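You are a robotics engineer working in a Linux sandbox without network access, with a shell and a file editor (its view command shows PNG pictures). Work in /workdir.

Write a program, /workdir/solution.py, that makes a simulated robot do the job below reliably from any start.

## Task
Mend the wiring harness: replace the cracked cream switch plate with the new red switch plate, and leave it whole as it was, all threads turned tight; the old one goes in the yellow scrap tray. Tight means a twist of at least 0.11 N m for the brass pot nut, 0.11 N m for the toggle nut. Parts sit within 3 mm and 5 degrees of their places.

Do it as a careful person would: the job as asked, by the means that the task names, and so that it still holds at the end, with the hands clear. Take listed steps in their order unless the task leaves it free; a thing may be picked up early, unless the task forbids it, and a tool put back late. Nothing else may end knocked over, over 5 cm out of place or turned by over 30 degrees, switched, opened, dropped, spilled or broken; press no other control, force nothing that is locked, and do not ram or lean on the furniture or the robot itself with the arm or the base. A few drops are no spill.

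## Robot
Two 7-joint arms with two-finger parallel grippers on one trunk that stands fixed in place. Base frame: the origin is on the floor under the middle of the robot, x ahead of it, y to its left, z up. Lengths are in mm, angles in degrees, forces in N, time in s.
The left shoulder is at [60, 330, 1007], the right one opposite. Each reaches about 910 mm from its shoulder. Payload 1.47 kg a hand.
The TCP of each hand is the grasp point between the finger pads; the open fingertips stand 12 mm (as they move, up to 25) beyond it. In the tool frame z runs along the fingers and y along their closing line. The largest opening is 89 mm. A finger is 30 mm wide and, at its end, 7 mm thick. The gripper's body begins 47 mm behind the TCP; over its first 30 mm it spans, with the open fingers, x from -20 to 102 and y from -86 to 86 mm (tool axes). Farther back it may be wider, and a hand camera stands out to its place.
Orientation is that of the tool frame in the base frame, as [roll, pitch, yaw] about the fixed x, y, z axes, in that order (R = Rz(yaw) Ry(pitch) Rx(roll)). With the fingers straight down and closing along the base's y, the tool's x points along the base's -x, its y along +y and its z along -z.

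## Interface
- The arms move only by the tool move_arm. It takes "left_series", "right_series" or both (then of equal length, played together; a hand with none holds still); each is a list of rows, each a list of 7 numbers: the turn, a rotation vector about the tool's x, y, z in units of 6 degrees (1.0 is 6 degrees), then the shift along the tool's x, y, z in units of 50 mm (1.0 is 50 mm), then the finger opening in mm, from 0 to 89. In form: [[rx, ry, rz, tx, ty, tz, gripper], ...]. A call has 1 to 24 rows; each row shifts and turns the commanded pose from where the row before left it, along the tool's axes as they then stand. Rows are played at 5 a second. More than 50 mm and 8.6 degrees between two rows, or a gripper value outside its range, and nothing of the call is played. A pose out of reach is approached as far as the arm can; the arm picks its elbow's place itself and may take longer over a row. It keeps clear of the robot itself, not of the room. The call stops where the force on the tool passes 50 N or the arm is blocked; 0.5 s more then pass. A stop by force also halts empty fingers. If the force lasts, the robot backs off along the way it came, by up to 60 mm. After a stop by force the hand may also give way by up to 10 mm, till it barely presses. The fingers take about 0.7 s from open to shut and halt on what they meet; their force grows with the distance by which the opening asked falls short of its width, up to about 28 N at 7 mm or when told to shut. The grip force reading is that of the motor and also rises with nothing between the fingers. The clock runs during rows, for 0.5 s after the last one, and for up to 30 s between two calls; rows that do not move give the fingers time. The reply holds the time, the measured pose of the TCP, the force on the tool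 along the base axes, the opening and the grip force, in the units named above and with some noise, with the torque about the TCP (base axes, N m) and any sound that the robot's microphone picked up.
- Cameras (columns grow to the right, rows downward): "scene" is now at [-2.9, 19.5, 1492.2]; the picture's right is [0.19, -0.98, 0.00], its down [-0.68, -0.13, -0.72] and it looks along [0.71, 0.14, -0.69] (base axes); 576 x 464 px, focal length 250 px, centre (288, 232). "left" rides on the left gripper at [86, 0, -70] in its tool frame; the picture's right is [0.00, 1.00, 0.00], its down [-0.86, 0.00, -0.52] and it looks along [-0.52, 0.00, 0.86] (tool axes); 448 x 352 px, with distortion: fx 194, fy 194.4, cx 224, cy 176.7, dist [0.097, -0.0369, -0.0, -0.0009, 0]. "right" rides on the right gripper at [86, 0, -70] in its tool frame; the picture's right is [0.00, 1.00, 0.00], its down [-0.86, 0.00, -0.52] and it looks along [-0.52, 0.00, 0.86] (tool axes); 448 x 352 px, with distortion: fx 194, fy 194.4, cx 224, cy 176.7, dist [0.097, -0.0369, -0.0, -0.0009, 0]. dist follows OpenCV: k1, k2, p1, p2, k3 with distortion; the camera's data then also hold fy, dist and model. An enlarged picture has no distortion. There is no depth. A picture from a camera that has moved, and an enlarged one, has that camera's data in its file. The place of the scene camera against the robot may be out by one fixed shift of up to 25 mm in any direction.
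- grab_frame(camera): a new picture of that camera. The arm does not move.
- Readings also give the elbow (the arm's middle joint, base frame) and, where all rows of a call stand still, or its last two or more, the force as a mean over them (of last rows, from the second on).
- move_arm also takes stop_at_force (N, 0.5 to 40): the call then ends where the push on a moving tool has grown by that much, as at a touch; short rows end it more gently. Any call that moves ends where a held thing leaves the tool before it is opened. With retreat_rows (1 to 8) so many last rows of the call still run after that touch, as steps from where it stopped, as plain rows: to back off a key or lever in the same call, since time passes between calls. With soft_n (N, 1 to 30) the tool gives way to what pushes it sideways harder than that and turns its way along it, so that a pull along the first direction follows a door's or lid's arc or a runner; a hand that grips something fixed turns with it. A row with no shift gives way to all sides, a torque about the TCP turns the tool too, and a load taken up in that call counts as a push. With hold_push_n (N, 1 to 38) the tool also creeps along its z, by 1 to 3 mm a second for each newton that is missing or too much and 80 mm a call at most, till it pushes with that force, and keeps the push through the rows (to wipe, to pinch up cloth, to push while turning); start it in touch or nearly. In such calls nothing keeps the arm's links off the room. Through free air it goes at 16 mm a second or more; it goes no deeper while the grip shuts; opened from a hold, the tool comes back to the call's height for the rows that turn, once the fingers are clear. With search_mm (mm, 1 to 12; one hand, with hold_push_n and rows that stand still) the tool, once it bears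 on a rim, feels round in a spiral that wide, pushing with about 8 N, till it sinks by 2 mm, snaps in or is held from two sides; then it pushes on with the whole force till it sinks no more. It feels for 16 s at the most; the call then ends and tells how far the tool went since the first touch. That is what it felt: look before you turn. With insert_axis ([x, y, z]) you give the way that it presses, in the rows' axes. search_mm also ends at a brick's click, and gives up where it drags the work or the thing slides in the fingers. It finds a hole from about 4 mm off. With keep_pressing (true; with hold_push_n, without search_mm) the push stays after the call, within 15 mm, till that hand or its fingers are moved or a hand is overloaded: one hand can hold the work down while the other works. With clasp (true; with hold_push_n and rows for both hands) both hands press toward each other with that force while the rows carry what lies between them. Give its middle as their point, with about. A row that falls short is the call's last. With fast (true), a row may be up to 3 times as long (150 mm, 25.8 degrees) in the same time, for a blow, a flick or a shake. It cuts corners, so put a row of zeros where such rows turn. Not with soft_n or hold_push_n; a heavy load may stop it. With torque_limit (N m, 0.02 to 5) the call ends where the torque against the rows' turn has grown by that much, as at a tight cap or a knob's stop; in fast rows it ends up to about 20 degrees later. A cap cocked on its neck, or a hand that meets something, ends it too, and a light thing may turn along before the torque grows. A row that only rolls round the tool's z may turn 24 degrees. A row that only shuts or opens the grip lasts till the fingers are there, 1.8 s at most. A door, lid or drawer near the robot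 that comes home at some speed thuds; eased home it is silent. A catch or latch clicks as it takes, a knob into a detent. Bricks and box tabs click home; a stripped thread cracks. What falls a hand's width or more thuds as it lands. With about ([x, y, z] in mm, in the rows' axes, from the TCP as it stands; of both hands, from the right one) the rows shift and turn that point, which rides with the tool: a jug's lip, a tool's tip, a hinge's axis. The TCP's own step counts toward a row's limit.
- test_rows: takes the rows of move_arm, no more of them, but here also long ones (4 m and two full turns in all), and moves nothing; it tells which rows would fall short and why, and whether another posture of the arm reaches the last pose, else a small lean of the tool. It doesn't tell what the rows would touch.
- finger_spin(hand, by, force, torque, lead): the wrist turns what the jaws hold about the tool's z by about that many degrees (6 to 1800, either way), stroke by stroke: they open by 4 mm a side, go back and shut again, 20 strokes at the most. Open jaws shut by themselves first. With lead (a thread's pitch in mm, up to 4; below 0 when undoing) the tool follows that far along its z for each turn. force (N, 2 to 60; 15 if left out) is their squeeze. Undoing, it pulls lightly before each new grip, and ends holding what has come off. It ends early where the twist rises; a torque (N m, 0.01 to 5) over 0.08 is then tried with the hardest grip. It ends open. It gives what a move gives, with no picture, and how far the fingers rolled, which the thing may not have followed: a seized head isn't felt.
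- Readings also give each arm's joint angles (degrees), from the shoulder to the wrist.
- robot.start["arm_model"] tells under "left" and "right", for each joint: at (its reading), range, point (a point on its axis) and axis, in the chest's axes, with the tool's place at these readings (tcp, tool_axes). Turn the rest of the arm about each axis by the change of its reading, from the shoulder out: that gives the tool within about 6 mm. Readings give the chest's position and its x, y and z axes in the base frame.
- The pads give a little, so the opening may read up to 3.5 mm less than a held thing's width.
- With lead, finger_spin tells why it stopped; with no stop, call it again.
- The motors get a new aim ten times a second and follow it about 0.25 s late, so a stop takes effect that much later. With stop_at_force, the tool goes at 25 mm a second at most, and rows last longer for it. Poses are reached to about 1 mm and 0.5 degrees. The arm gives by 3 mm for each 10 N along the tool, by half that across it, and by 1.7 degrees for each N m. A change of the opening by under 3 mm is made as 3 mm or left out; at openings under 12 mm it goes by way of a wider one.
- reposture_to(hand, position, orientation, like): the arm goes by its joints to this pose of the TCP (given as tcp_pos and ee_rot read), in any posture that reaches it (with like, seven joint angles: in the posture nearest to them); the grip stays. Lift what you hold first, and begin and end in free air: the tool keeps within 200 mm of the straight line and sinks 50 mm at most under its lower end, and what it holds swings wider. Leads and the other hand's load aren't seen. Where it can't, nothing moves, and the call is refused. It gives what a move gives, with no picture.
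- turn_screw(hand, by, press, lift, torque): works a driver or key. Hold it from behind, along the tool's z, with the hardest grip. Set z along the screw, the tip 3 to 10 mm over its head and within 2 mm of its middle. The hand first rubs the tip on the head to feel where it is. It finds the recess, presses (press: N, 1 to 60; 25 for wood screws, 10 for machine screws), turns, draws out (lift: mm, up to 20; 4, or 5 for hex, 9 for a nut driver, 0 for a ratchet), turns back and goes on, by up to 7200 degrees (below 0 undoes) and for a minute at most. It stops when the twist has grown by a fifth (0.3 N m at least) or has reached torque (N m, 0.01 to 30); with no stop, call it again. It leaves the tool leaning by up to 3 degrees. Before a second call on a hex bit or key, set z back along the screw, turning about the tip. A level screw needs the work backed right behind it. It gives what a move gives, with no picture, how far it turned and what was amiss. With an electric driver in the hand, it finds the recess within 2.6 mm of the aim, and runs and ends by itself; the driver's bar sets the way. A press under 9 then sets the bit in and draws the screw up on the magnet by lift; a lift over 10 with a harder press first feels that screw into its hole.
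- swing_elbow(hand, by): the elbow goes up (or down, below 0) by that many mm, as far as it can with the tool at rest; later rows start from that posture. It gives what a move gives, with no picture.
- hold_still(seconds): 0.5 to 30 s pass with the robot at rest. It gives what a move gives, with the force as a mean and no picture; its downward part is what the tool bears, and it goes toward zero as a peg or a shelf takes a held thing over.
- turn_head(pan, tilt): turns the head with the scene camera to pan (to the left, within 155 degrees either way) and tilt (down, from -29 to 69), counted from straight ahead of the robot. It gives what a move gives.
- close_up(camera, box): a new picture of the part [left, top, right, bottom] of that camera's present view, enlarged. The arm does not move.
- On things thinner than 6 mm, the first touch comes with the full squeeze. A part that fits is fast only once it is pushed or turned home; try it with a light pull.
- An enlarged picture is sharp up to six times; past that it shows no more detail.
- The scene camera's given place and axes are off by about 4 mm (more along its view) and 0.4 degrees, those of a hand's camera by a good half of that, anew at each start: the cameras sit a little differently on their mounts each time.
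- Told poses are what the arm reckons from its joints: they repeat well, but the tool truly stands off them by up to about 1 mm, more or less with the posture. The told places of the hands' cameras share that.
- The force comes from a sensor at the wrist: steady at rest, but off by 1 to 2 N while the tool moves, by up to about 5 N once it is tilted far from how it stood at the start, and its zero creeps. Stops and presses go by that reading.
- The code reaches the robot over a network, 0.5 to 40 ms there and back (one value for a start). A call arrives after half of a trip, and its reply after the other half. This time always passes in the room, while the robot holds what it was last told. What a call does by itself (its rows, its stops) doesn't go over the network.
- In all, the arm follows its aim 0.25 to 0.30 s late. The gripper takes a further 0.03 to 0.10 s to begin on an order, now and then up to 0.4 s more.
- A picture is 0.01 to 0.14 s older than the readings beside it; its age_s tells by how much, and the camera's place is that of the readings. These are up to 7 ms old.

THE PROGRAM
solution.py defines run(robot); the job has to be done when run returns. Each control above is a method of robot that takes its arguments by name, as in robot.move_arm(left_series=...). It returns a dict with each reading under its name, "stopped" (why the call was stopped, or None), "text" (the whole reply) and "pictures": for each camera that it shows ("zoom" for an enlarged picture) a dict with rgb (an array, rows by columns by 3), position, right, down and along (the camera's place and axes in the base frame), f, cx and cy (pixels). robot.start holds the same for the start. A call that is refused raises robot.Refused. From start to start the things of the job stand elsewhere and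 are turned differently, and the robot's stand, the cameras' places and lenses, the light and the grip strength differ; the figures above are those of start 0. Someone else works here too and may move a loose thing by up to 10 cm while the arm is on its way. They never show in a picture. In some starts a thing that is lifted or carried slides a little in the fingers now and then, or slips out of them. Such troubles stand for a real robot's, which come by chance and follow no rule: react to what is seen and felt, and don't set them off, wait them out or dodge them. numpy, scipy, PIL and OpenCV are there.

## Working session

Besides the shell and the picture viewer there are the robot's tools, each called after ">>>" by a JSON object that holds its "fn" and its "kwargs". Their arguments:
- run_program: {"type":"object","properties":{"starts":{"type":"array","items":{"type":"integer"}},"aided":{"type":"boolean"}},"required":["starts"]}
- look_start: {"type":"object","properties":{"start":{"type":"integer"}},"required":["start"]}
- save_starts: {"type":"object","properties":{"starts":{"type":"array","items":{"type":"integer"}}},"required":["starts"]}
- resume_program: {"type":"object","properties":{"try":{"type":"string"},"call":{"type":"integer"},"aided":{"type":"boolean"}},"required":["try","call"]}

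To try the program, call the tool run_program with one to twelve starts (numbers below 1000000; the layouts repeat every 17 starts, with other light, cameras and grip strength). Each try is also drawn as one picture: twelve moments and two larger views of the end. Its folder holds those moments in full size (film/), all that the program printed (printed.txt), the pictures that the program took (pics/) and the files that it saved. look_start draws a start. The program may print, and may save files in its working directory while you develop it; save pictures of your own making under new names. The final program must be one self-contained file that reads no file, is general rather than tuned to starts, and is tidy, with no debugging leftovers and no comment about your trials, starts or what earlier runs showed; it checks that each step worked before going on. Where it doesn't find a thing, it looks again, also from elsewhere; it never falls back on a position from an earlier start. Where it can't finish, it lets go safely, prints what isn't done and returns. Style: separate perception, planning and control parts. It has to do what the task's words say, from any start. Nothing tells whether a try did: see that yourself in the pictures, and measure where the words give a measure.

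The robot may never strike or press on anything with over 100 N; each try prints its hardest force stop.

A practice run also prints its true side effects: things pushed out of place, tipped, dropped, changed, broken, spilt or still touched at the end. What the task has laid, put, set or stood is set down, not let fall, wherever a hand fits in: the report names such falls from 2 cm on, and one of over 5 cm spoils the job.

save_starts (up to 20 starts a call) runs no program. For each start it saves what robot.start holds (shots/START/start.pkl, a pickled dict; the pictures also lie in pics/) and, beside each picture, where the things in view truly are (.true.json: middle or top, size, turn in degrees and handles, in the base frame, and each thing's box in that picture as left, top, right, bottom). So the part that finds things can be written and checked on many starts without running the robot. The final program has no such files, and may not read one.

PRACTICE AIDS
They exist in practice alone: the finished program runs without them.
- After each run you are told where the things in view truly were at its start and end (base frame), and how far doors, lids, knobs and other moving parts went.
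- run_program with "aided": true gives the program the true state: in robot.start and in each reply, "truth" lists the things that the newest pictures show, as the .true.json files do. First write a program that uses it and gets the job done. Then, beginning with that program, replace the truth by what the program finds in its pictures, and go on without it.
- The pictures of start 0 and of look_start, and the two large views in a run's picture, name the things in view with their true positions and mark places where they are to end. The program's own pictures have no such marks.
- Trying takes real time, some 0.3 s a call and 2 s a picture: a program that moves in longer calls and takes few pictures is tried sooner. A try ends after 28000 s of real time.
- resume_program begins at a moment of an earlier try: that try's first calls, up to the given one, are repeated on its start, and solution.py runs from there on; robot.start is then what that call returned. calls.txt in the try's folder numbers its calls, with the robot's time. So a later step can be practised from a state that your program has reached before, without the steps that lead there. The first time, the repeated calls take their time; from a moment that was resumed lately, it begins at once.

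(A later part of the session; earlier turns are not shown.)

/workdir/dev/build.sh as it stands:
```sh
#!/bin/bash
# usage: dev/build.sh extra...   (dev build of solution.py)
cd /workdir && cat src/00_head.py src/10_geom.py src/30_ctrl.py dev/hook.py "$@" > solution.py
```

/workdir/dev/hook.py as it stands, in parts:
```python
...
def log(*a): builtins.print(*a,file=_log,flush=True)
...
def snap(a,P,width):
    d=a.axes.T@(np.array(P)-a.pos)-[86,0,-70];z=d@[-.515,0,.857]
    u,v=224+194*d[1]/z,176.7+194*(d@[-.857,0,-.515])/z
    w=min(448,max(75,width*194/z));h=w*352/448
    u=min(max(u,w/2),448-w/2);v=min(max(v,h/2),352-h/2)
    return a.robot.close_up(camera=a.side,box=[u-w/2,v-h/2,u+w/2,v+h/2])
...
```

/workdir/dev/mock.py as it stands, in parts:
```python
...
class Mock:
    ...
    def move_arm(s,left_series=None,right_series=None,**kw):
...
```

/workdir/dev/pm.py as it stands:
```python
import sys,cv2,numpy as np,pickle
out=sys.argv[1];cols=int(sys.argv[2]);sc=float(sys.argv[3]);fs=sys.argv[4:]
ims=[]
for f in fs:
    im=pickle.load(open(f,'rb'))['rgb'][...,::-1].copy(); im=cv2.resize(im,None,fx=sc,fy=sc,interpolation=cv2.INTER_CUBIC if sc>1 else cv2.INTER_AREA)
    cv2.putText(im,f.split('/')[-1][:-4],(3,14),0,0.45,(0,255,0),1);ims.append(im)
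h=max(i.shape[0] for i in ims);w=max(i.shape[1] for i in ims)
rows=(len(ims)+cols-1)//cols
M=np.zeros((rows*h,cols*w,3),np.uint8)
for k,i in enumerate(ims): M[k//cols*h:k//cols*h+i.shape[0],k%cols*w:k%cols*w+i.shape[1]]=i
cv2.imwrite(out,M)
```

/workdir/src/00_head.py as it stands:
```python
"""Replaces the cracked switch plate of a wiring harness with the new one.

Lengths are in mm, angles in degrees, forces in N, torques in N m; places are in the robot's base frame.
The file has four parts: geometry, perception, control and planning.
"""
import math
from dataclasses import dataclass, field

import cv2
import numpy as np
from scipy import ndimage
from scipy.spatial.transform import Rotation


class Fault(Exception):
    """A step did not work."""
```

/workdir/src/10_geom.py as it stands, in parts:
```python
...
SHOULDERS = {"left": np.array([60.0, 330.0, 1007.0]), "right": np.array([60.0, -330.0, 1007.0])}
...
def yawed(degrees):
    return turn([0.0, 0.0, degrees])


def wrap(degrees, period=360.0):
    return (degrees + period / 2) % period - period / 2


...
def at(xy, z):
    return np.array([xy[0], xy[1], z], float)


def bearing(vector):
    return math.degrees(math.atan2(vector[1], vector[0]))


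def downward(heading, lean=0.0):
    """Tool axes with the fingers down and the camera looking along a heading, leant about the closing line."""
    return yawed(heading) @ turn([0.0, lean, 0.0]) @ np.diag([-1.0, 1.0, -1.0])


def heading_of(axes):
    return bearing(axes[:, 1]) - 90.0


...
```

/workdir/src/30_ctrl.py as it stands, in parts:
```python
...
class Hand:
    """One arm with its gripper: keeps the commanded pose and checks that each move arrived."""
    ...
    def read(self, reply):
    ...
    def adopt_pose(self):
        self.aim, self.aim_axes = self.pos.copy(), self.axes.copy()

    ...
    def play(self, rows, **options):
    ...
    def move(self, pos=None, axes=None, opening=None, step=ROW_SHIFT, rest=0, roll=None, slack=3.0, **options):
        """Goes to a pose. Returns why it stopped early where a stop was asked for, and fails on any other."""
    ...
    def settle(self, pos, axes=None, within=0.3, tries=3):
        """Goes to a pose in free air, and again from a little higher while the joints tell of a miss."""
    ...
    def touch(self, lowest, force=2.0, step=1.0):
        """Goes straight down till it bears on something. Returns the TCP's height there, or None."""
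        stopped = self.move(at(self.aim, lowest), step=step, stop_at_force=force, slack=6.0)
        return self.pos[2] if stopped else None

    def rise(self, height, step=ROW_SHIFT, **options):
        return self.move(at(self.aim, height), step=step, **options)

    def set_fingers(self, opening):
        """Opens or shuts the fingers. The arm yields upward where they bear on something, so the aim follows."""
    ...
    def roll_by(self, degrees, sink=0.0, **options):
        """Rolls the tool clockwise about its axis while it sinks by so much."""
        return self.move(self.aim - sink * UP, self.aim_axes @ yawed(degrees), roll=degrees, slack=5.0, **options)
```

```bash
cd /workdir; grep -E 'NUT|STEP|FAST|FINE|KNOB|search|spin|>> [^s]' runs/015_start12/log.txt | cut -c1-230; python3 dev/pm.py /tmp/m.png 6 0.62 runs/015_start12/p*.pkl
```

```text
15 r3 {'hold_push_n': 4, 'search_mm': 3} t610 [539.6, -10.1, 969.8] [179.7, -0.1, 89.9] j7 -53.4 F [0.0, -0.7, 0.6] Tz -0.02 op 26.1 28.0
     >> the right tool went since the first touch: [-0.9, -1.2, -8.7]
after search [-0.4 -0.1  0.1]
NUT touch [-0.5 -0.2  4.9] [([540.0, -64.0, 956.0], -64.0, 0)]
NUT first [-0.1 -0.7  4.4] [([540.0, -64.0, 955.0], 72.0, 0)]
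NUT 0 [ 0.  -0.3 -0.2] [([540.0, -64.0, 955.0], -153.0, 0)] None
NUT 1 [ 0.  -0.8 -0.5] [([540.0, -64.0, 954.0], -19.0, 0)] None
NUT 2 [ 0.1  0.1 -0.5] [([540.0, -64.0, 954.0], -124.0, 0)] stopped in row 7 (right hand): the torque grew by the amount asked; the commanded pose is now the measured one
NUT 3 [-0.2 -0.1  1.2] [([540.0, -64.0, 953.0], 12.0, 0)] None
NUT 4 [-0.1 -1.  -0.3] [([540.0, -64.0, 953.0], 160.0, 0)] None
NUT 5 [-0.2 -0.2 -0.3] [([540.0, -64.0, 952.0], -64.0, 0)] None
NUT 6 [-0.6 -0.1 -0.3] [([540.0, -64.0, 952.0], 71.0, 0)] None
67 r finger_spin {'by': 900, 'force': 20, 'torque': 0.16} t725 [539.5, -64.7, 974.2] [-179.9, -0.2, 37.9] j7 -6.4 F [-0.5, -0.3, 0.0] Tz -0.01 op 24.8 0.1
     >> fingers rolled: 516.0
NUT touch [0.1 0.  5.1] [([540.0, -10.0, 956.0], -59.0, 0)]
NUT first [-0.2  0.4  4.6] [([540.0, -10.0, 955.0], 76.0, 0)]
NUT 0 [-0.1 -0.7 -0.2] [([540.0, -10.0, 955.0], -149.0, 0)] None
NUT 1 [-0.1 -0.4 -0.1] [([540.0, -10.0, 954.0], -14.0, 0)] None
NUT 2 [ 0.  -0.4 -0.3] [([540.0, -10.0, 954.0], 139.0, 0)] stopped in row 10 (right hand): the torque grew by the amount asked; the commanded pose is now the measured one
NUT 3 [-0.4 -0.6 -0.3] [([540.0, -10.0, 954.0], 48.0, 0)] stopped in row 5 (right hand): the torque grew by the amount asked; the commanded pose is now the measured one
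NUT 4 [ 0.2 -0.6  0.8] [([540.0, -10.0, 953.0], -177.0, 0)] None
NUT 5 [ 0.  -0.4  0.3] [([540.0, -10.0, 953.0], -43.0, 0)] None
NUT 6 [ 0.  -0.2  0.3] [([540.0, -10.0, 952.0], 92.0, 0)] None
STEP 0 0 0.010288550504516658 [([540.0, -10.0, 952.0], 77.0, 0)] None
STEP 0 1 0.00019148059296473347 [([540.0, -10.0, 952.0], 62.0, 0)] None
STEP 0 2 0.03029574201628408 [([540.0, -10.0, 952.0], 47.0, 0)] None
STEP 0 3 0.020105939939655194 [([540.0, -10.0, 952.0], 32.0, 0)] None
STEP 0 4 0.010110249638053534 [([540.0, -10.0, 952.0], 17.0, 0)] None
STEP 0 5 0.030118138785801617 [([540.0, -10.0, 952.0], 2.0, 0)] None
STEP 0 6 0.0001586860053239657 [([540.0, -10.0, 952.0], -13.0, 0)] None
STEP 0 7 0.010143029141078922 [([540.0, -10.0, 952.0], -28.0, 0)] None
STEP 0 8 0.030067884964283975 [([540.0, -10.0, 952.0], -43.0, 0)] None
STEP 0 9 0.030033471124176276 [([540.0, -10.0, 952.0], -58.0, 0)] None
STEP 0 10 3.115050215221926e-05 [([540.0, -10.0, 952.0], -73.0, 0)] None
STEP 0 11 0.030012582889132104 [([540.0, -10.0, 952.0], -88.0, 0)] None
STEP 0 12 -0.010189861761310006 [([540.0, -10.0, 952.0], -103.0, 0)] None
STEP 0 13 0.01974100241834261 [([540.0, -10.0, 952.0], -118.0, 0)] None
STEP 0 14 0.009904745225759579 [([540.0, -10.0, 952.0], -133.0, 0)] None
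STEP 1 0 0.029792711608299428 [([540.0, -10.0, 951.0], -148.0, 0)] None
STEP 1 1 0.01987797109200594 [([540.0, -10.0, 951.0], -163.0, 0)] None
STEP 1 2 0.029883239532177436 [([540.0, -10.0, 951.0], -178.0, 0)] None
STEP 1 3 -0.02019153117174979 [([540.0, -10.0, 951.0], 167.0, 0)] None
STEP 1 4 0.019884837246152358 [([540.0, -10.0, 951.0], 152.0, 0)] None
STEP 1 5 0.0003951888303433557 [([540.0, -10.0, 951.0], 137.0, 0)] None
STEP 1 6 -0.010138712306161252 [([540.0, -10.0, 951.0], 122.0, 0)] None
STEP 1 7 -0.010071565016726089 [([540.0, -10.0, 951.0], 107.0, 0)] None
STEP 1 8 -0.00021625142117574065 [([540.0, -10.0, 951.0], 92.0, 0)] None
STEP 1 9 -0.010009376115375284 [([540.0, -10.0, 951.0], 76.0, 0)] None
STEP 1 10 5.398186113464037e-05 [([540.0, -10.0, 951.0], 61.0, 0)] None
STEP 1 11 0.010627311243145476 [([540.0, -10.0, 951.0], 46.0, 0)] None
STEP 1 12 0.02 [([540.0, -10.0, 951.0], 31.0, 0)] None
STEP 1 13 0.00024065748001576173 [([540.0, -10.0, 951.0], 16.0, 0)] None
STEP 1 14 -0.010145924476752811 [([540.0, -10.0, 951.0], 1.0, 0)] None
STEP 2 0 -0.00010676189814515584 [([540.0, -10.0, 951.0], -14.0, 0)] None
STEP 2 1 0.01995572860050423 [([540.0, -10.0, 951.0], -30.0, 0)] None
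STEP 2 2 -0.03009564668040832 [([540.0, -10.0, 951.0], -45.0, 0)] None
STEP 2 3 -0.060092706147100855 [([540.0, -10.0, 951.0], -60.0, 0)] None
STEP 2 4 0.009965400940266437 [([540.0, -10.0, 951.0], -68.0, 0)] stopped in row 1 (right hand): the torque grew by the amount asked; the commanded pose is now the measured one
FINE 0 -0.07997188782387805 -105.80017453301382 [([540.0, -10.0, 951.0], -70.0, 0)]
FINE 1 -0.10995825029423739 -107.6001745330138 [([540.0, -10.0, 951.0], -71.0, 0)]
FINE 2 -0.059889455877007204 -109.60017453301381 [([540.0, -10.0, 951.0], -71.0, 0)]
FINE 3 -0.059757393664688435 -111.60017453301381 [([540.0, -10.0, 951.0], -71.0, 0)]
FINE 4 -0.05997540971733176 -113.8001745330138 [([540.0, -10.0, 951.0], -72.0, 0)]
FINE 5 -0.05985306452313254 -115.70017453301381 [([540.0, -10.0, 951.0], -72.0, 0)]
FINE 6 -0.03984694828206337 -117.60017453301381 [([540.0, -10.0, 951.0], -72.0, 0)]
FINE 7 -0.039900378159852354 -119.7001745330138 [([540.0, -10.0, 951.0], -72.0, 0)]
FINE 8 -0.02987300486332048 -121.6001745330138 [([540.0, -10.0, 951.0], -72.0, 0)]
FINE 9 -0.01990237201462211 -124.0 [([540.0, -10.0, 951.0], -72.0, 0)]
FINE 10 -6.510976964913858e-06 -126.0 [([540.0, -10.0, 951.0], -72.0, 0)]
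FINE 11 0.010033268507139764 -127.7 [([540.0, -10.0, 951.0], -72.0, 0)]
NUT touch [-0.5  0.6  8.2] [([543.0, 45.0, 955.0], -67.0, 1)]
NUT first [ 0.6 -2.2  6.7] [([540.0, 46.0, 953.0], 81.0, 0)]
NUT 0 [-0.1  0.3  0.1] [([540.0, 46.0, 953.0], 51.0, 0)] stopped in row 3 (right hand): the torque grew by the amount asked; the commanded pose is now the measured one
     >> right hand out of reach, approached as far as the arm can: row 17 (row 17: joint 7 at its end (1 is at the shoulder); short by 0.0 mm and 6.0 degrees)
     >> right hand out of reach, approached as far as the arm can: row 1 (row 1: joint 7 at its end (1 is at the shoulder); short by 0.0 mm and 8.0 degrees)
     >> right hand out of reach, approached as far as the arm can: row 1 (row 1: joint 7 at its end (1 is at the shoulder); short by 0.0 mm and 8.0 degrees)
```

View /tmp/m.png

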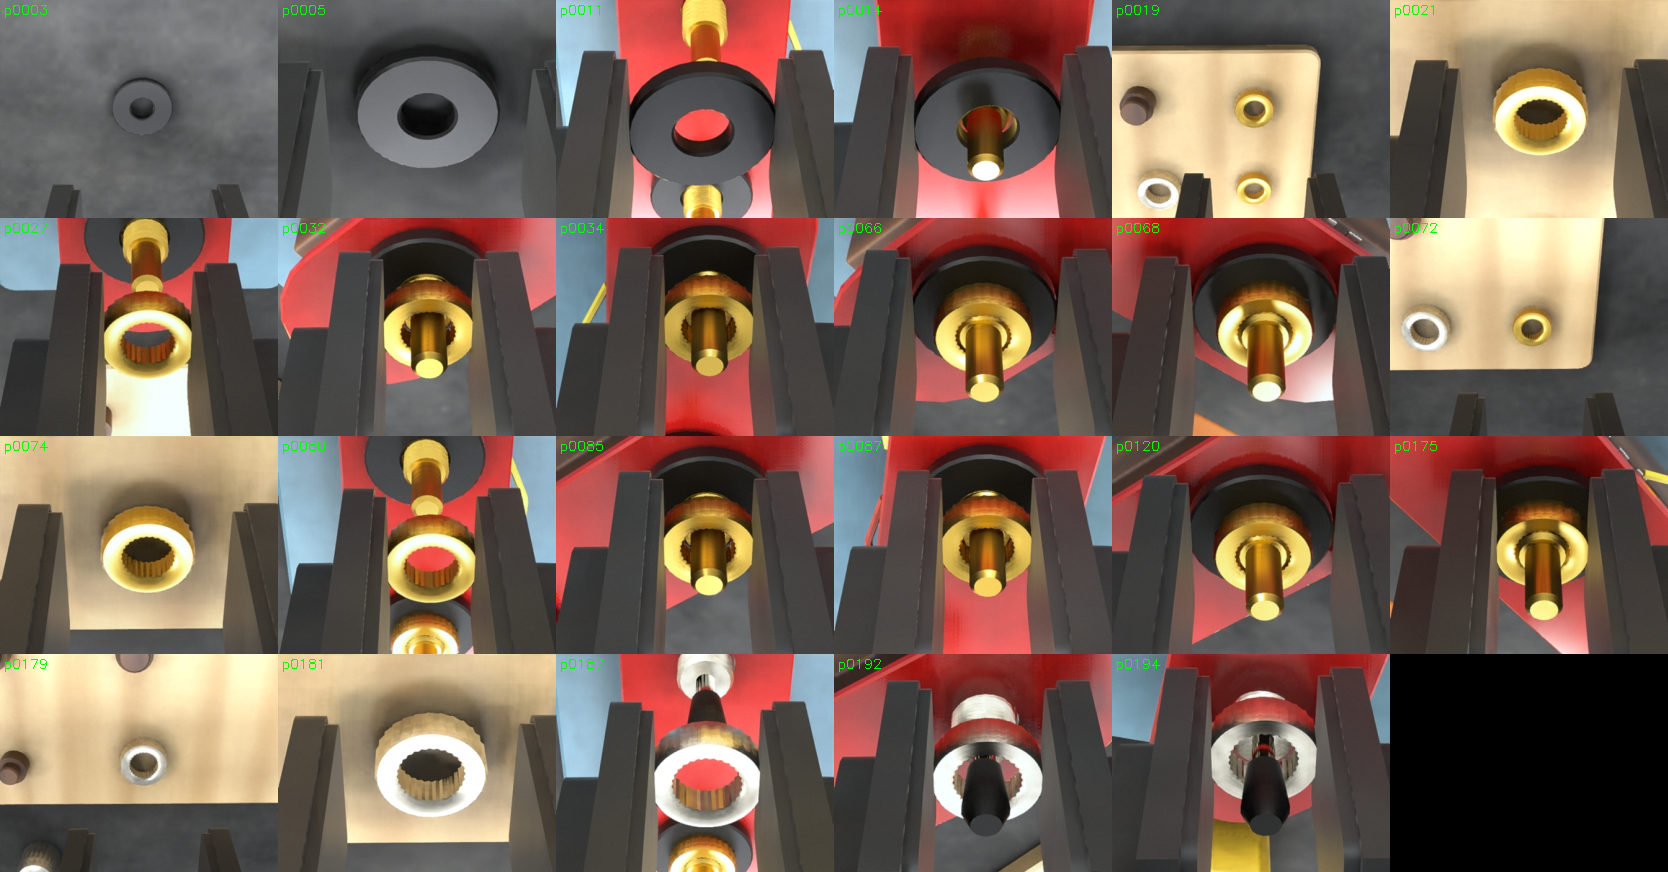

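```bash
cd /workdir; sed -n '/^65 /,/^69 /p' runs/015_start12/log.txt | cut -c1-330; echo; sed -n '/^158 /,/^176 /p' runs/015_start12/log.txt | grep -vE 'FINE|STEP|TRUTH' | cut -c1-200; echo;  sed -n '/^180 /,/^200 /p' runs/015_start12/log.txt | cut -c1-200; sed -n '/^44 /,/^50 /p' runs/015_start12/log.txt | cut -c1-200
```

```text
65 r10  t688 [540.1, -64.1, 973.0] [-179.9, 0.0, 139.3] j7 -105.5 F [-0.4, -0.3, 0.0] Tz 0.0 op 24.8 0.0
     TRUTH drewas[540,-64,946]/175/0
66 pic right
67 r finger_spin {'by': 900, 'force': 20, 'torque': 0.16} t725 [539.5, -64.7, 974.2] [-179.9, -0.2, 37.9] j7 -6.4 F [-0.5, -0.3, 0.0] Tz -0.01 op 24.8 0.1
     >> fingers rolled: 516.0
     >> strokes: 5
     >> stopped: the twist at the wrist rose to the torque asked for
     TRUTH drewas[540,-11,946]/-85/0 drewas[540,-64,946]/78/0 potnut[540,-64,951]/-75/0
68 pic right
69 r1  t726 [539.5, -64.7, 974.2] [-179.9, -0.2, 37.9] j7 -6.4 F [-0.5, -0.4, -0.1] Tz -0.01 op 28.1 0.1

158 r1 {'torque_limit': 0.1} t843 [539.3, -9.3, 974.7] [-180.0, -0.1, 129.2] j7 -88.7 F [-0.3, -0.2, 0.1] Tz 0.0 op 16.8 27.4
159 r1 {'torque_limit': 0.1} t843 [539.5, -9.2, 974.7] [180.0, -0.1, 113.9] j7 -74.0 F [0.6, 0.2, 0.1] Tz -0.02 op 16.8 27.9
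160 r1 {'torque_limit': 0.1} t844 [539.7, -9.5, 974.9] [180.0, -0.1, 98.8] j7 -59.5 F [0.1, -0.4, 0.4] Tz 0.03 op 16.8 27.7
161 r1 {'torque_limit': 0.1} t845 [539.9, -9.4, 974.9] [180.0, -0.1, 83.8] j7 -45.0 F [0.1, -0.2, 0.6] Tz 0.06 op 16.8 28.3
162 r1 {'torque_limit': 0.1} t846 [540.0, -9.5, 974.9] [179.9, -0.1, 76.1] j7 -37.6 F [-0.7, -0.3, 0.5] Tz -0.01 op 16.8 27.8
     >> stopped in row 1 (right hand): the torque grew by the amount asked
163 r3  t847 [540.0, -9.5, 974.9] [179.9, -0.1, 74.2] j7 -35.7 F [-0.5, -0.6, 0.4] Tz 0.08 op 16.8 28.4
164 r3  t848 [540.1, -9.4, 974.9] [179.9, -0.1, 72.4] j7 -34.0 F [-0.3, -0.3, 0.2] Tz 0.11 op 16.8 27.7
165 r3  t849 [540.1, -9.4, 974.9] [179.9, -0.1, 70.4] j7 -32.0 F [0.2, -0.1, 0.3] Tz 0.06 op 16.8 28.0
166 r3  t850 [540.2, -9.4, 974.9] [179.9, -0.1, 68.4] j7 -30.1 F [-0.2, -0.7, 0.4] Tz 0.06 op 16.8 27.9
167 r3  t852 [540.2, -9.4, 974.9] [179.9, -0.1, 66.2] j7 -28.0 F [-0.2, 0.0, 0.1] Tz 0.06 op 16.8 27.8
168 r3  t853 [540.2, -9.4, 974.9] [179.9, -0.1, 64.3] j7 -26.1 F [0.1, -0.3, 0.4] Tz 0.06 op 16.8 27.5
169 r3  t854 [540.4, -9.3, 974.8] [179.9, -0.1, 62.4] j7 -24.3 F [-0.3, -0.4, 0.3] Tz 0.04 op 16.8 28.2
170 r3  t855 [540.4, -9.3, 974.8] [179.9, -0.1, 60.3] j7 -22.3 F [0.1, -0.1, 0.5] Tz 0.04 op 16.8 27.8
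171 r3  t856 [540.5, -9.3, 974.8] [179.9, -0.1, 58.4] j7 -20.5 F [-0.2, -0.2, -0.1] Tz 0.03 op 16.8 27.5
172 r3  t857 [540.5, -9.3, 974.8] [-180.0, -0.1, 56.0] j7 -18.2 F [0.3, -0.5, -0.2] Tz 0.02 op 16.8 28.1
173 r3  t858 [540.6, -9.3, 974.8] [-180.0, -0.1, 54.0] j7 -16.3 F [-0.1, -0.4, 0.4] Tz 0.0 op 16.8 28.0
174 r3  t859 [540.6, -9.3, 974.8] [180.0, -0.1, 52.3] j7 -14.6 F [-0.1, -0.3, 0.1] Tz -0.01 op 16.8 27.9
175 pic right
176 r1  t860 [540.6, -9.3, 974.7] [180.0, -0.1, 52.3] j7 -14.6 F [-0.2, -0.4, 0.2] Tz -0.01 op 26.4 0.2

180 r3  t864 [630.8, -211.0, 939.1] [-180.0, -0.1, 89.8] j7 -74.2 F [-0.4, -0.4, 0.3] Tz 0.0 op 29.7 0.1
181 pic right
182 r17 {'stop_at_force': 2.0} t867 [631.1, -211.0, 932.8] [-180.0, -0.1, 89.8] j7 -74.1 F [-0.1, -0.6, 0.4] Tz 0.0 op 29.7 0.1
     >> stopped in row 9 (right hand): touch
183 r1  t867 [631.0, -210.9, 933.7] [-180.0, -0.1, 89.8] j7 -74.1 F [0.0, -0.3, 0.6] Tz -0.01 op 29.7 0.2
184 r1  t868 [631.1, -210.9, 933.8] [-180.0, -0.1, 90.1] j7 -74.4 F [-0.4, 0.1, 0.1] Tz -0.01 op 18.5 28.1
185 r7  t870 [631.1, -210.7, 1003.5] [-180.0, -0.1, 90.1] j7 -74.9 F [-0.7, -0.5, 0.0] Tz -0.01 op 18.5 28.1
     TRUTH tognut[631,-211,981]/-113/0
186 r8  t872 [539.8, 46.6, 1003.2] [-180.0, -0.1, 90.1] j7 -46.1 F [-0.5, -0.5, 0.2] Tz -0.01 op 18.5 27.6
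     TRUTH tognut[540,47,980]/-113/0
187 pic right
     TRUTH potnut[540,-10,951]/-72/0
188 r4  t874 [539.9, 45.7, 997.2] [179.9, 0.0, 148.0] j7 -101.4 F [-0.2, -0.1, 0.5] Tz -0.01 op 18.5 28.0
     TRUTH tognut[540,46,974]/-55/0
189 r11 {'stop_at_force': 3} t877 [539.9, 46.3, 981.0] [179.9, 0.0, 147.9] j7 -101.0 F [-0.2, 0.0, 0.1] Tz -0.01 op 18.5 27.5
     TRUTH tognut[540,46,958]/-55/0
190 r2  t878 [539.8, 47.5, 981.1] [179.9, 0.0, 147.9] j7 -100.9 F [-0.2, -0.3, 0.2] Tz -0.01 op 18.5 27.8
     TRUTH tognut[540,47,958]/-55/0
191 r15 {'stop_at_force': 2} t879 [539.5, 46.6, 977.9] [179.8, 0.0, 147.9] j7 -101.0 F [-0.3, -0.4, 0.3] Tz -0.01 op 19.5 27.6
     >> stopped in row 6 (right hand): touch
     TRUTH drewas[540,-11,946]/-129/0 tognut[543,45,955]/-67/1
NUT touch [-0.5  0.6  8.2] [([543.0, 45.0, 955.0], -67.0, 1)]
192 pic right
193 r10  t882 [540.6, 43.8, 976.4] [179.9, -0.2, -77.3] j7 113.9 F [1.3, -3.5, -0.8] Tz 0.01 op 18.5 27.7
     TRUTH drewas[540,-10,946]/-129/0 tognut[540,46,953]/81/0
NUT first [ 0.6 -2.2  6.7] [([540.0, 46.0, 953.0], 81.0, 0)]
194 pic right
195 r1  t883 [539.6, 47.6, 976.7] [179.9, -0.2, -76.9] j7 113.9 F [-0.3, -0.5, 0.2] Tz 0.0 op 27.7 0.1
196 r10  t885 [539.9, 47.0, 976.6] [-179.9, 0.0, 148.2] j7 -101.1 F [0.1, -0.1, 0.2] Tz 0.0 op 27.7 0.1
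197 r4 {'stop_at_force': 3} t886 [540.1, 46.3, 969.7] [-179.9, 0.0, 147.9] j7 -100.8 F [-0.2, -0.2, -0.1] Tz -0.01 op 27.7 0.0
198 r1  t888 [539.8, 46.1, 969.8] [-179.8, 0.0, 147.9] j7 -100.8 F [-1.3, -1.5, 0.7] Tz -0.02 op 18.5 27.5
199 r10 {'torque_limit': 0.1} t888 [539.9, 46.3, 969.8] [-180.0, 0.0, 118.3] j7 -72.7 F [-0.9, -0.3, 0.6] Tz 0.01 op 18.5 27.7
     >> stopped in row 3 (right hand): the torque grew by the amount asked
     TRUTH tognut[540,46,953]/51/0
NUT 0 [-0.1  0.3  0.1] [([540.0, 46.0, 953.0], 51.0, 0)] stopped in row 3 (right hand): the torque grew by the amount asked; the commanded pose is now the measured one
200 r1  t890 [539.9, 46.2, 969.8] [-180.0, 0.0, 118.3] j7 -72.7 F [-0.5, -0.4, -0.1] Tz -0.01 op 27.7 0.0
44 r1  t649 [539.7, -63.7, 973.3] [180.0, 0.4, -86.3] j7 114.2 F [-0.3, -0.7, 0.1] Tz 0.0 op 24.8 0.1
45 r10  t652 [539.8, -62.8, 973.7] [179.7, 0.0, 139.2] j7 -106.3 F [-0.2, -0.5, 0.1] Tz -0.01 op 24.8 0.0
46 r1  t652 [539.3, -63.9, 973.9] [179.8, 0.0, 139.1] j7 -106.4 F [-1.9, -2.3, 0.6] Tz -0.01 op 15.5 28.1
47 r10 {'torque_limit': 0.1} t654 [540.1, -63.9, 973.6] [180.0, -0.2, 33.9] j7 -3.2 F [-0.6, -1.0, 0.5] Tz 0.0 op 15.5 28.6
     >> stopped in row 7 (right hand): the torque grew by the amount asked
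     TRUTH drewas[540,-10,946]/-84/0 drewas[540,-64,946]/168/0 potnut[540,-64,954]/-124/0
NUT 2 [ 0.1  0.1 -0.5] [([540.0, -64.0, 954.0], -124.0, 0)] stopped in row 7 (right hand): the torque grew by the amount asked; the commanded pose is now the measured one
48 r1  t655 [540.0, -64.0, 973.5] [180.0, -0.2, 33.9] j7 -3.1 F [-0.2, -0.8, 0.2] Tz -0.01 op 24.8 0.2
49 r14  t659 [540.2, -64.6, 974.4] [179.7, -0.2, 138.9] j7 -106.2 F [-0.2, -0.6, 0.9] Tz -0.01 op 24.8 0.1
50 r1  t660 [539.9, -64.4, 975.8] [179.8, -0.2, 139.0] j7 -106.2 F [-1.1, -3.0, 1.2] Tz -0.02 op 16.8 28.0
```

```bash
cd /workdir && cat > dev/e12.py <<'E'
def pick(a,W,w,zs):
    a.move(at(W,1000),downward(-90),w+10);a.move(at(W,zs+32),rest=1);z=a.touch(zs+15);a.rise(z+0.9);a.set_fingers(0);z0=a.aim[2]
    a.rise(1003,step=10);return z0-zs
def nutz(robot,P):
    return [(t['centre'],t['yaw'],t['tilt']) for t in robot.truth if 'nut' in t['name'] and np.linalg.norm(np.array(t['centre'][:2])-P)<10]
def mean_twist(a,n=5):
    v=[]
    for _ in range(n):
        r=a.read(a.robot.move_arm(right_series=[[0.]*6+[a.aim_opening]]));v.append(a.twist)
    return np.mean(v)
@guarded
def run(robot):
    H=np.array([540.,-10]);K=H+[0,-54];T=H+[0,56]
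    a=Hand(robot,'right')
    a.rise(1003)
    r=robot.hold_still(seconds=1.0);log(r['text']);log(list(r))
    r=robot.move_arm(right_series=[[0.]*6+[34.]]*4);log(r['text']);log(list(r))
    h=pick(a,[598,-388],26,900)
    a.move(at(H,1003),rest=1)
    p=at(H,944+h);a.move(p+[0,0,26],rest=1);a.touch(p[2]-3,step=1.5,force=3)
    a.play([[0.]*6+[0.]]*3,hold_push_n=4,search_mm=3);a.adopt_pose();log('after search',a.pos-p)
    a.set_fingers(34);a.rise(1003,step=10)
    for W,P,w,zb,off,dh in (([677,-167],K,17,948,(0,-1),45),([677,-210],H,17,948,(-1.2,0.3),20),([631,-211],T,20,944,(-0.3,1.2),0)):
        h=pick(a,W,w,908)
        hd=wrap(bearing(at(P,0)-SHOULDERS['right'])-180+110-dh)
        a.move(at(P,1003),rest=1)
        p=at(P,zb+h);a.move(p+[0,0,28],downward(hd),rest=1);a.touch(p[2]+12,step=1.5,force=3);a.move(p+[*off,12],rest=1);a.touch(p[2]-3,force=2);log('NUT touch',a.pos-p,nutz(robot,P))
        a.roll_by(180,0.5);log('NUT first',a.pos-p,nutz(robot,P))
        z=a.aim[2];a.rise(z+3,step=.75,stop_at_force=3);log('NUT pull',a.pos-p,a.stopped,a.force,nutz(robot,P));a.rise(z)
        a.set_fingers(w+8);a.move(p+[0,0,0.5],a.aim_axes@yawed(-225),roll=-225)
        for k in range(12):
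            a.set_fingers(0);h0=heading_of(a.axes);a.roll_by(225,0.5,torque_limit=0.15);log('NUT',k,a.pos-p,a.opening,nutz(robot,P),a.stopped and 'STOP')
            done=(h0-heading_of(a.axes))%360
            if a.stopped:
                log('NUT mean',mean_twist(a))
                t=0
                for j in range(14):
                    a.roll_by(3);t=mean_twist(a,4);log('FINE',j,round(t,3),heading_of(a.axes),a.opening,nutz(robot,P))
                    if j==2 and abs(t)<0.05: break
                else: break
                done+=9
            a.set_fingers(w+8);back=-45*round(done/45);a.move(p+[0,0,0.5],a.aim_axes@yawed(back),roll=back)
        snap(a,[*P,950],40)
        a.set_fingers(w+10);a.rise(1003)
    for W,P in (([522,-270],K),([579,-271],H)):
        a.move(at(W,1000),downward(-90),32,rest=1);snap(a,[*W,910],120);a.move(at(W,929),rest=1);snap(a,[*W,910],60);a.set_fingers(0)
        a.rise(1005,step=15);a.move(at(P,1005),rest=1);snap(a,[*P,975],60)
        a.settle(at(P,1000));a.touch(975,force=3);log('KNOB',a.pos);snap(a,[*P,965],60)
        a.touch(975,force=10);log('KNOB',a.pos)
        a.touch(975,force=20);log('KNOB',a.pos);snap(a,[*P,965],60)
        a.set_fingers(32);a.rise(1010,step=10)
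    a.rise(1060);snap(a,[*H,950],250)
E
dev/build.sh dev/e12.py && python3 dev/mock.py 12 | tail -2
```

```text
mock ok 376.19999999999123
```

>>> {"fn": "resume_program", "kwargs": {"try": "014_start12", "call": 388, "aided": true}}

```text
start 12: the program ran to its end; ended at 628 s after 22 calls; force stops 0; side effects: none; picture: runs/016_start12/film.png
truly, at the start (base frame, mm): new red switch plate middle [652.0, -17.0, 916.0], turned -77.0 degrees; black dress washer middle [540.0, -10.0, 946.0], turned -90.0 degrees; black dress washer middle [540.0, -64.0, 946.0], turned -90.0 degrees; dome knob middle [540.0, -10.0, 964.0], turned -90.0 degrees; dome knob middle [540.0, -64.0, 964.0], turned -90.0 degrees; toggle nut middle [540.0, 46.0, 947.0], turned -90.0 degrees; cracked cream switch plate middle [540.0, -10.0, 943.0], turned -90.0 degrees; scrap top [624.0, 157.0, 904.0], turned -91.0 degrees; harness holder middle [540.0, -10.0, 935.0], turned -90.0 degrees; peg board middle [602.0, -188.0, 910.0], turned -90.0 degrees; yellow scrap tray middle [624.0, 157.0, 912.0], turned -91.0 degrees; plate rest middle [677.0, -12.0, 907.0], turned -77.0 degrees
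truly, at the end (base frame, mm): new red switch plate middle [540.0, -10.0, 943.0], turned -90.0 degrees; black dress washer middle [540.0, -11.0, 946.0], turned -83.0 degrees; black dress washer middle [540.0, -64.0, 946.0], turned -106.0 degrees; brass pot nut middle [598.0, -79.0, 904.0], turned 109.0 degrees; dome knob middle [579.0, -271.0, 909.0], turned -90.0 degrees; brass pot nut middle [677.0, -210.0, 910.0], turned -112.0 degrees; dome knob middle [522.0, -270.0, 909.0], turned -90.0 degrees; toggle nut middle [631.0, -211.0, 911.0], turned -113.0 degrees; cracked cream switch plate middle [623.0, 156.0, 905.0], turned -1.0 degrees; scrap top [624.0, 157.0, 904.0], turned -91.0 degrees; harness holder middle [540.0, -10.0, 935.0], turned -90.0 degrees; peg board middle [602.0, -188.0, 910.0], turned -90.0 degrees; plate rest middle [677.0, -12.0, 907.0], turned -77.0 degrees; yellow scrap tray middle [624.0, 157.0, 912.0], turned -91.0 degrees; dull control plate middle [790.0, 80.0, 901.0], turned -95.0 degrees; old bridge plate middle [790.0, -300.0, 906.0], turned -78.0 degrees
EXC Fault('the right arm was stopped: stopped in row 6 (right hand): the held thing left the tool; the commanded pose is now the measured one') 288
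```

```bash
cd /workdir; grep -E 'mean' runs/016_start12/log.txt | head -6 | cut -c1-400;  grep -E 'NUT|STEP|FAST|FINE|KNOB|search|spin|>> [^s]' runs/016_start12/log.txt | cut -c1-130; python3 dev/pm.py /tmp/m.png 5 0.7 runs/016_start12/p*.pkl
```

```text
left_mean force: [0.52, 0.05, 0.5]
right_mean force: [-0.04, -0.6, 0.19]
['stopped', 'text', 'clock', 'left_tcp_pos', 'left_ee_rot', 'left_force', 'left_mean force', 'left_wrist_torque', 'left_opening', 'left_finger_force', 'left_joint angles', 'left_elbow', 'right_tcp_pos', 'right_ee_rot', 'right_force', 'right_mean force', 'right_wrist_torque', 'right_opening', 'right_finger_force', 'right_joint angles', 'right_elbow', 'chest position', 'chest axes', 'head pan, tilt'
left_mean force: [0.51, 0.05, 0.49]
right_mean force: [0.01, -0.58, 0.21]
['stopped', 'text', 'clock', 'left_tcp_pos', 'left_ee_rot', 'left_force', 'left_mean force', 'left_wrist_torque', 'left_opening', 'left_finger_force', 'left_joint angles', 'left_elbow', 'right_tcp_pos', 'right_ee_rot', 'right_force', 'right_mean force', 'right_wrist_torque', 'right_opening', 'right_finger_force', 'right_joint angles', 'right_elbow', "right joints allow a turn about the tool's z of
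13 r3 {'hold_push_n': 4, 'search_mm': 3} t613 [539.5, -10.9, 969.7] [179.4, -0.6, 89.7] j7 -53.5 F [1.5, 0.5, 1.0] Tz -0.03 op 26.
     >> the right tool went since the first touch: [-0.2, -0.6, 0.1]
after search [-0.5 -0.9 -0.1]Traceback (most recent call last):
  File "/workdir/dev/pm.py", line 5, in <module>
    im=pickle.load(open(f,'rb'))['rgb'][...,::-1].copy(); im=cv2.resize(im,None,fx=sc,fy=sc,interpolation=cv2.INTER_CUBIC if sc>1 else cv2.INTER_AREA)
                   ~~~~^^^^^^^^
FileNotFoundError: [Errno 2] No such file or directory: 'runs/016_start12/p*.pkl'
```

View /tmp/m.png

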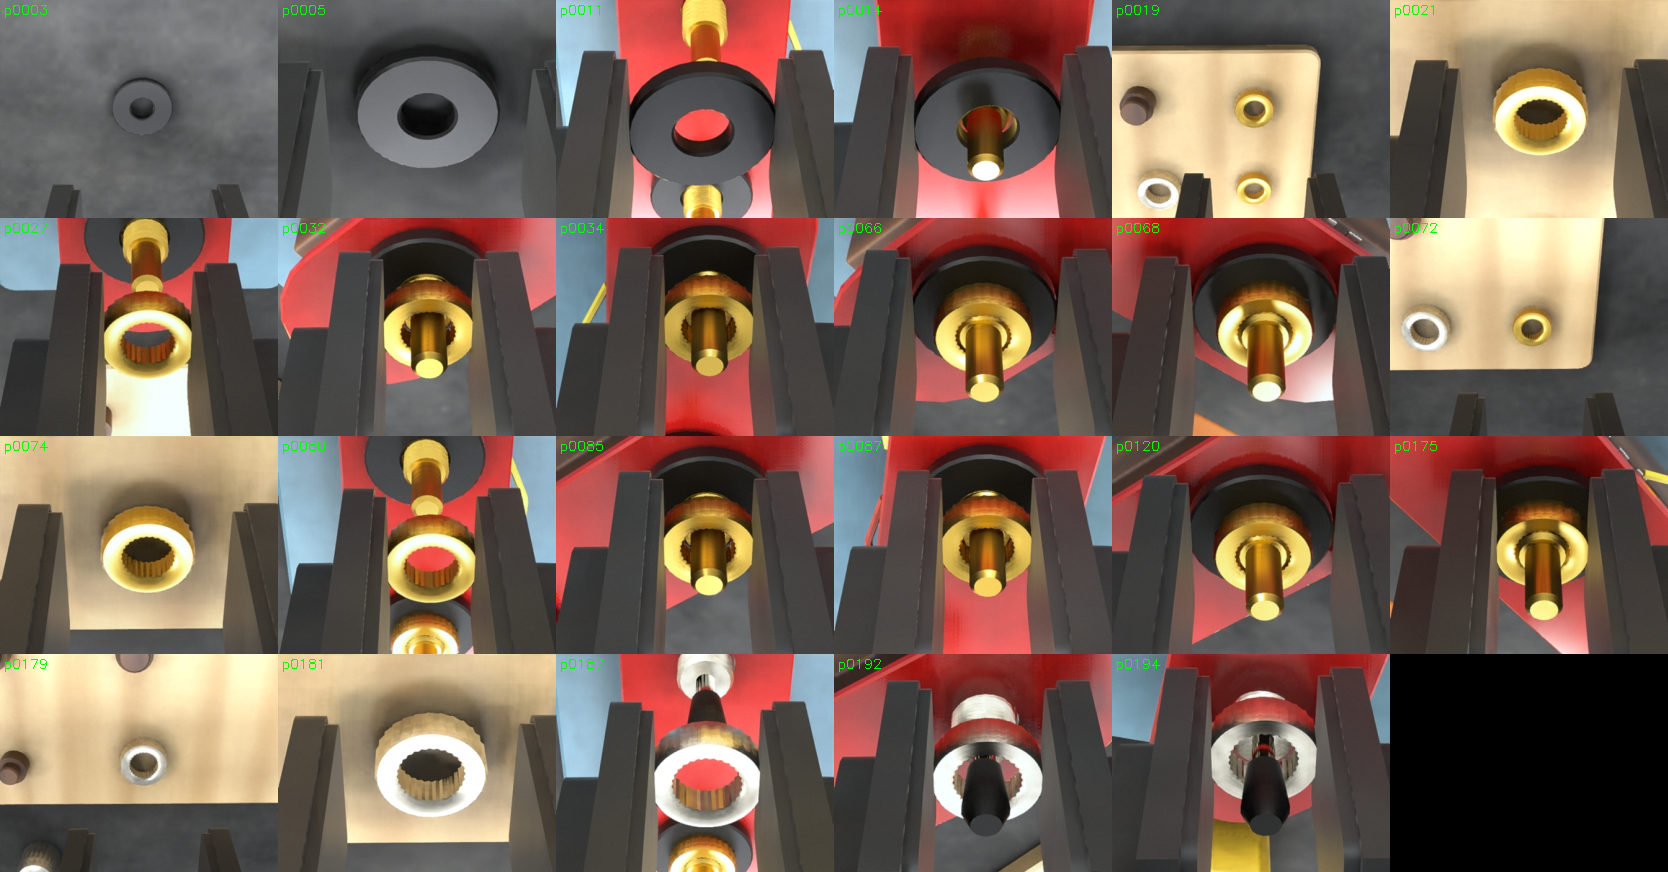

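```bash
cd /workdir && sed -n '/^17 /,/^Trace/p' runs/016_start12/log.txt | cut -c1-230; grep "joints allow" runs/016_start12/log.txt | head -2 | cut -c1-200; ls runs/016_start12/film | tail -3
```

```text
17 r3  t620 [676.5, -167.6, 940.2] [179.9, 0.1, 90.0] j7 -73.1 F [-0.3, -0.3, 0.2] Tz -0.01 op 26.7 0.1
18 r17 {'stop_at_force': 2.0} t623 [676.8, -167.4, 933.1] [180.0, 0.1, 90.0] j7 -73.0 F [-0.5, -0.3, 0.8] Tz 0.0 op 26.7 0.0
     >> stopped in row 10 (right hand): touch
19 r1  t623 [676.4, -167.7, 934.0] [179.9, 0.1, 90.0] j7 -73.0 F [-0.2, -0.3, 0.1] Tz -0.01 op 26.7 0.1
20 r1  t624 [676.4, -167.6, 934.0] [179.9, 0.1, 90.0] j7 -73.0 F [-0.3, -0.3, -0.1] Tz -0.01 op 15.5 28.2
21 r7  t626 [676.5, -167.1, 1002.7] [-179.7, 0.1, 90.0] j7 -73.3 F [-0.6, -0.6, -0.3] Tz -0.02 op 15.5 27.5
22 r6  t628 [539.4, -65.3, 1003.2] [-179.8, 0.1, 89.9] j7 -58.9 F [-0.2, -0.7, -0.2] Tz 0.0 op 0.0 22.8
     >> stopped in row 6 (right hand): the held thing left the tool
Traceback (most recent call last):
right joints allow a turn about the tool's z of: [290.0, -90.0]
['stopped', 'text', 'clock', 'left_tcp_pos', 'left_ee_rot', 'left_force', 'left_mean force', 'left_wrist_torque', 'left_opening', 'left_finger_force', 'left_joint angles', 'left_elbow', 'right_tcp_pos
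09_628s.png
10_628s.png
11_628s.png
```

View /workdir/runs/016_start12/film.png

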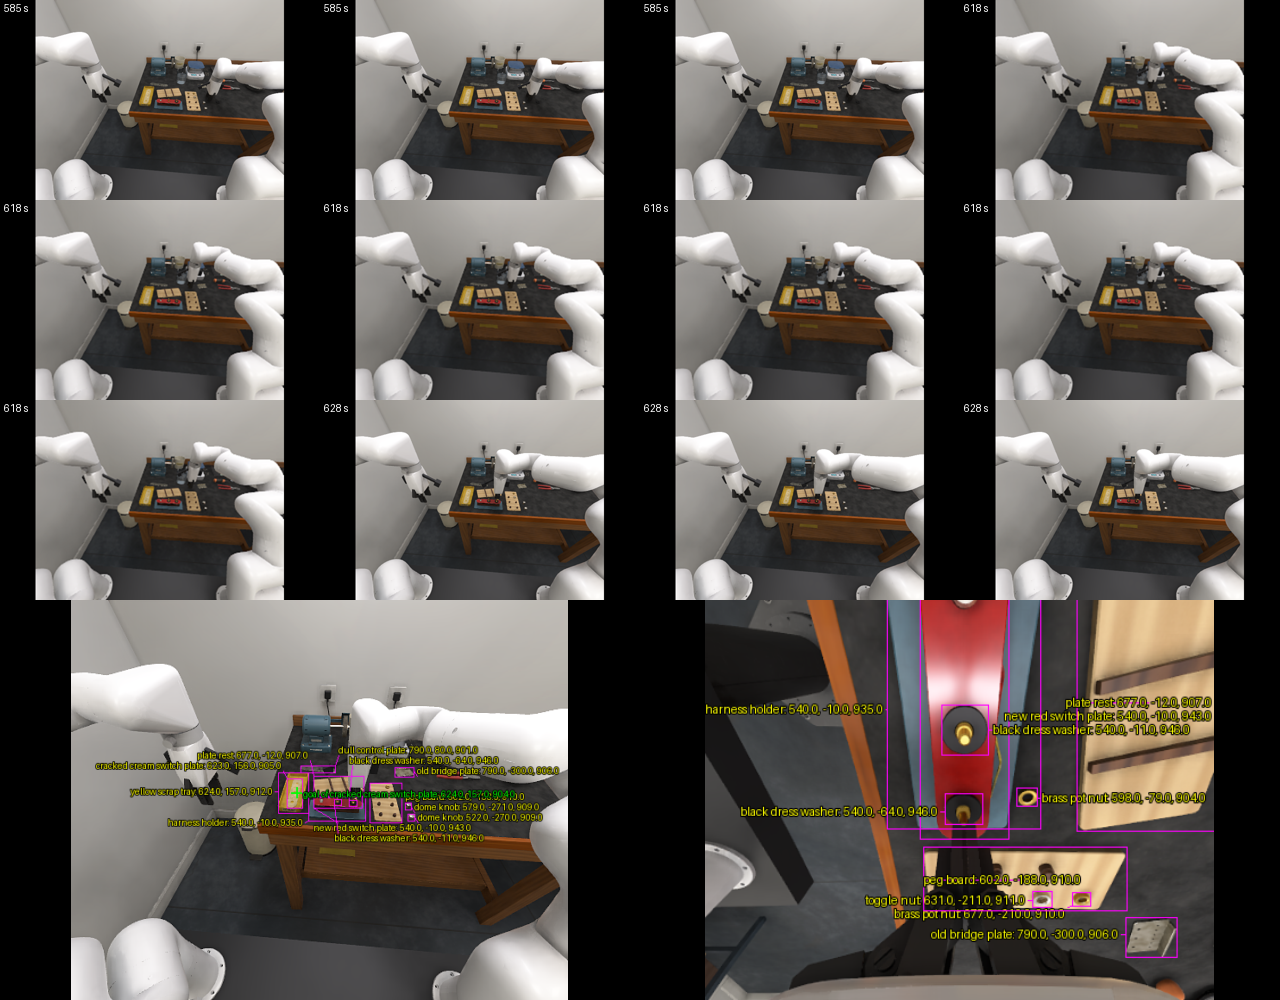

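```bash
cd /workdir && python3 - <<'E'
s=open('dev/e12.py').read()
s=s.replace("""    r=robot.hold_still(seconds=1.0);log(r['text']);log(list(r))
    r=robot.move_arm(right_series=[[0.]*6+[34.]]*4);log(r['text']);log(list(r))
""","")
s=s.replace("a.move(at(W,1000),downward(-90),w+10);a.move","a.move(at(W,1000),downward(-90),w+10,rest=1);a.move")
open('dev/e12.py','w').write(s)
E
dev/build.sh dev/e12.py && python3 dev/mock.py 12 | tail -2
```

```text
mock ok 375.6999999999913
```

>>> {"fn": "resume_program", "kwargs": {"try": "014_start12", "call": 388, "aided": true}}

```text
start 12: the program ran to its end; ended at 628 s after 13 calls; force stops 0; side effects: none; picture: runs/017_start12/film.png
truly, at the start (base frame, mm): new red switch plate middle [652.0, -17.0, 916.0], turned -77.0 degrees; black dress washer middle [540.0, -10.0, 946.0], turned -90.0 degrees; black dress washer middle [540.0, -64.0, 946.0], turned -90.0 degrees; dome knob middle [540.0, -10.0, 964.0], turned -90.0 degrees; dome knob middle [540.0, -64.0, 964.0], turned -90.0 degrees; toggle nut middle [540.0, 46.0, 947.0], turned -90.0 degrees; cracked cream switch plate middle [540.0, -10.0, 943.0], turned -90.0 degrees; scrap top [624.0, 157.0, 904.0], turned -91.0 degrees; harness holder middle [540.0, -10.0, 935.0], turned -90.0 degrees; peg board middle [602.0, -188.0, 910.0], turned -90.0 degrees; yellow scrap tray middle [624.0, 157.0, 912.0], turned -91.0 degrees; plate rest middle [677.0, -12.0, 907.0], turned -77.0 degrees
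truly, at the end (base frame, mm): new red switch plate middle [539.0, -11.0, 943.0], turned -90.0 degrees; black dress washer middle [539.0, -12.0, 946.0], turned -84.0 degrees; black dress washer middle [538.0, -65.0, 946.0], turned -107.0 degrees; brass pot nut middle [677.0, -167.0, 910.0], turned -113.0 degrees; dome knob middle [579.0, -271.0, 909.0], turned -90.0 degrees; dome knob middle [522.0, -270.0, 909.0], turned -90.0 degrees; cracked cream switch plate middle [623.0, 156.0, 905.0], turned -1.0 degrees; scrap top [624.0, 157.0, 904.0], turned -91.0 degrees; harness holder middle [538.0, -11.0, 935.0], turned -90.0 degrees; plate rest middle [677.0, -12.0, 907.0], turned -77.0 degrees; yellow scrap tray middle [624.0, 157.0, 912.0], turned -91.0 degrees; peg board middle [602.0, -188.0, 910.0], turned -90.0 degrees; dull control plate middle [790.0, 80.0, 901.0], turned -95.0 degrees; water beaker middle [850.0, -120.0, 960.0], turned -90.0 degrees; old bridge plate middle [790.0, -300.0, 906.0], turned -78.0 degrees
EXC Fault('the right arm did not reach [ 539.  -11. 1003.]') 282
```

```bash
cd /workdir; grep -E 'NUT|STEP|FAST|FINE|KNOB|search|spin|>> [^s]|left the' runs/017_start12/log.txt | cut -c1-130; rm -f /tmp/m.png; python3 dev/pm.py /tmp/m.png 5 0.7 runs/017_start12/p*.pkl
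```

```text
11 r3 {'hold_push_n': 4, 'search_mm': 3} t625 [538.9, -11.3, 969.7] [-179.6, 0.0, 88.9] j7 -52.6 F [-4.5, -3.4, 7.6] Tz -0.02 op 2
     >> the right tool went since the first touch: [-0.6, -1.0, 0.0]
after search [-1.1 -1.3  0.2]Traceback (most recent call last):
  File "/workdir/dev/pm.py", line 5, in <module>
    im=pickle.load(open(f,'rb'))['rgb'][...,::-1].copy(); im=cv2.resize(im,None,fx=sc,fy=sc,interpolation=cv2.INTER_CUBIC if sc>1 else cv2.INTER_AREA)
                   ~~~~^^^^^^^^
FileNotFoundError: [Errno 2] No such file or directory: 'runs/017_start12/p*.pkl'
```

```bash
cd /workdir; sed -n '/^9 /,/^Trace/p' runs/017_start12/log.txt | cut -c1-250;  sed -n '/^12 /,/^16 /p' runs/016_start12/log.txt | cut -c1-250
```

```text
9 r2  t603 [539.3, -11.3, 997.1] [-179.9, -0.3, 89.9] j7 -53.9 F [0.1, -0.7, -0.4] Tz -0.02 op 26.1 27.6
     TRUTH drewas[539,-11,975]/-84/4
10 r20 {'stop_at_force': 3} t608 [539.5, -10.2, 970.0] [179.9, -0.4, 89.9] j7 -53.6 F [2.3, 0.6, 0.5] Tz -0.01 op 26.1 27.5
     TRUTH drewas[540,-10,948]/-84/4
11 r3 {'hold_push_n': 4, 'search_mm': 3} t625 [538.9, -11.3, 969.7] [-179.6, 0.0, 88.9] j7 -52.6 F [-4.5, -3.4, 7.6] Tz -0.02 op 26.1 27.7
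     >> the right tool went since the first touch: [-0.6, -1.0, 0.0]
     TRUTH drewas[539,-11,947]/-85/4 drewas[539,-65,947]/-107/0 harhol[538,-11,935]/-90/0 swipla[539,-11,943]/-90/0
after search [-1.1 -1.3  0.2]
12 r1  t626 [539.0, -11.1, 969.4] [-179.5, -0.1, 89.0] j7 -52.8 F [-0.2, -0.7, -0.2] Tz -0.01 op 34.0 0.1
     TRUTH drewas[538,-65,946]/-107/0 drewas[539,-12,946]/-84/0
13 r4  t628 [539.3, -9.6, 999.7] [-179.6, -0.2, 89.0] j7 -52.8 F [-0.2, -0.5, -0.5] Tz -0.01 op 34.0 0.1
Traceback (most recent call last):
12 r20 {'stop_at_force': 3} t608 [539.6, -10.3, 969.5] [-179.9, -0.2, 90.0] j7 -53.8 F [0.6, -0.7, 0.3] Tz -0.01 op 26.1 28.0
     >> stopped in row 20 (right hand): touch
     TRUTH drewas[540,-10,947]/-84/4
13 r3 {'hold_push_n': 4, 'search_mm': 3} t613 [539.5, -10.9, 969.7] [179.4, -0.6, 89.7] j7 -53.5 F [1.5, 0.5, 1.0] Tz -0.03 op 26.1 28.1
     >> the right tool went since the first touch: [-0.2, -0.6, 0.1]
     >> stopped in row 3 (right hand): it sank and bears again, or is held from two sides
     TRUTH drewas[540,-10,947]/-84/3 drewas[540,-64,947]/-106/0
after search [-0.5 -0.9 -0.1]
14 r1  t614 [539.4, -11.0, 969.5] [179.4, -0.6, 89.7] j7 -53.5 F [0.2, -0.4, 0.1] Tz -0.01 op 34.0 0.1
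     TRUTH drewas[540,-11,946]/-83/0 drewas[540,-64,946]/-106/0
15 r4  t616 [539.1, -11.1, 1003.5] [179.4, -0.7, 89.7] j7 -53.6 F [0.4, -0.4, -0.3] Tz -0.01 op 34.0 0.1
16 r6  t618 [676.1, -166.2, 999.6] [179.9, 0.1, 90.0] j7 -73.2 F [0.3, -0.5, 0.0] Tz -0.01 op 26.7 0.1
```

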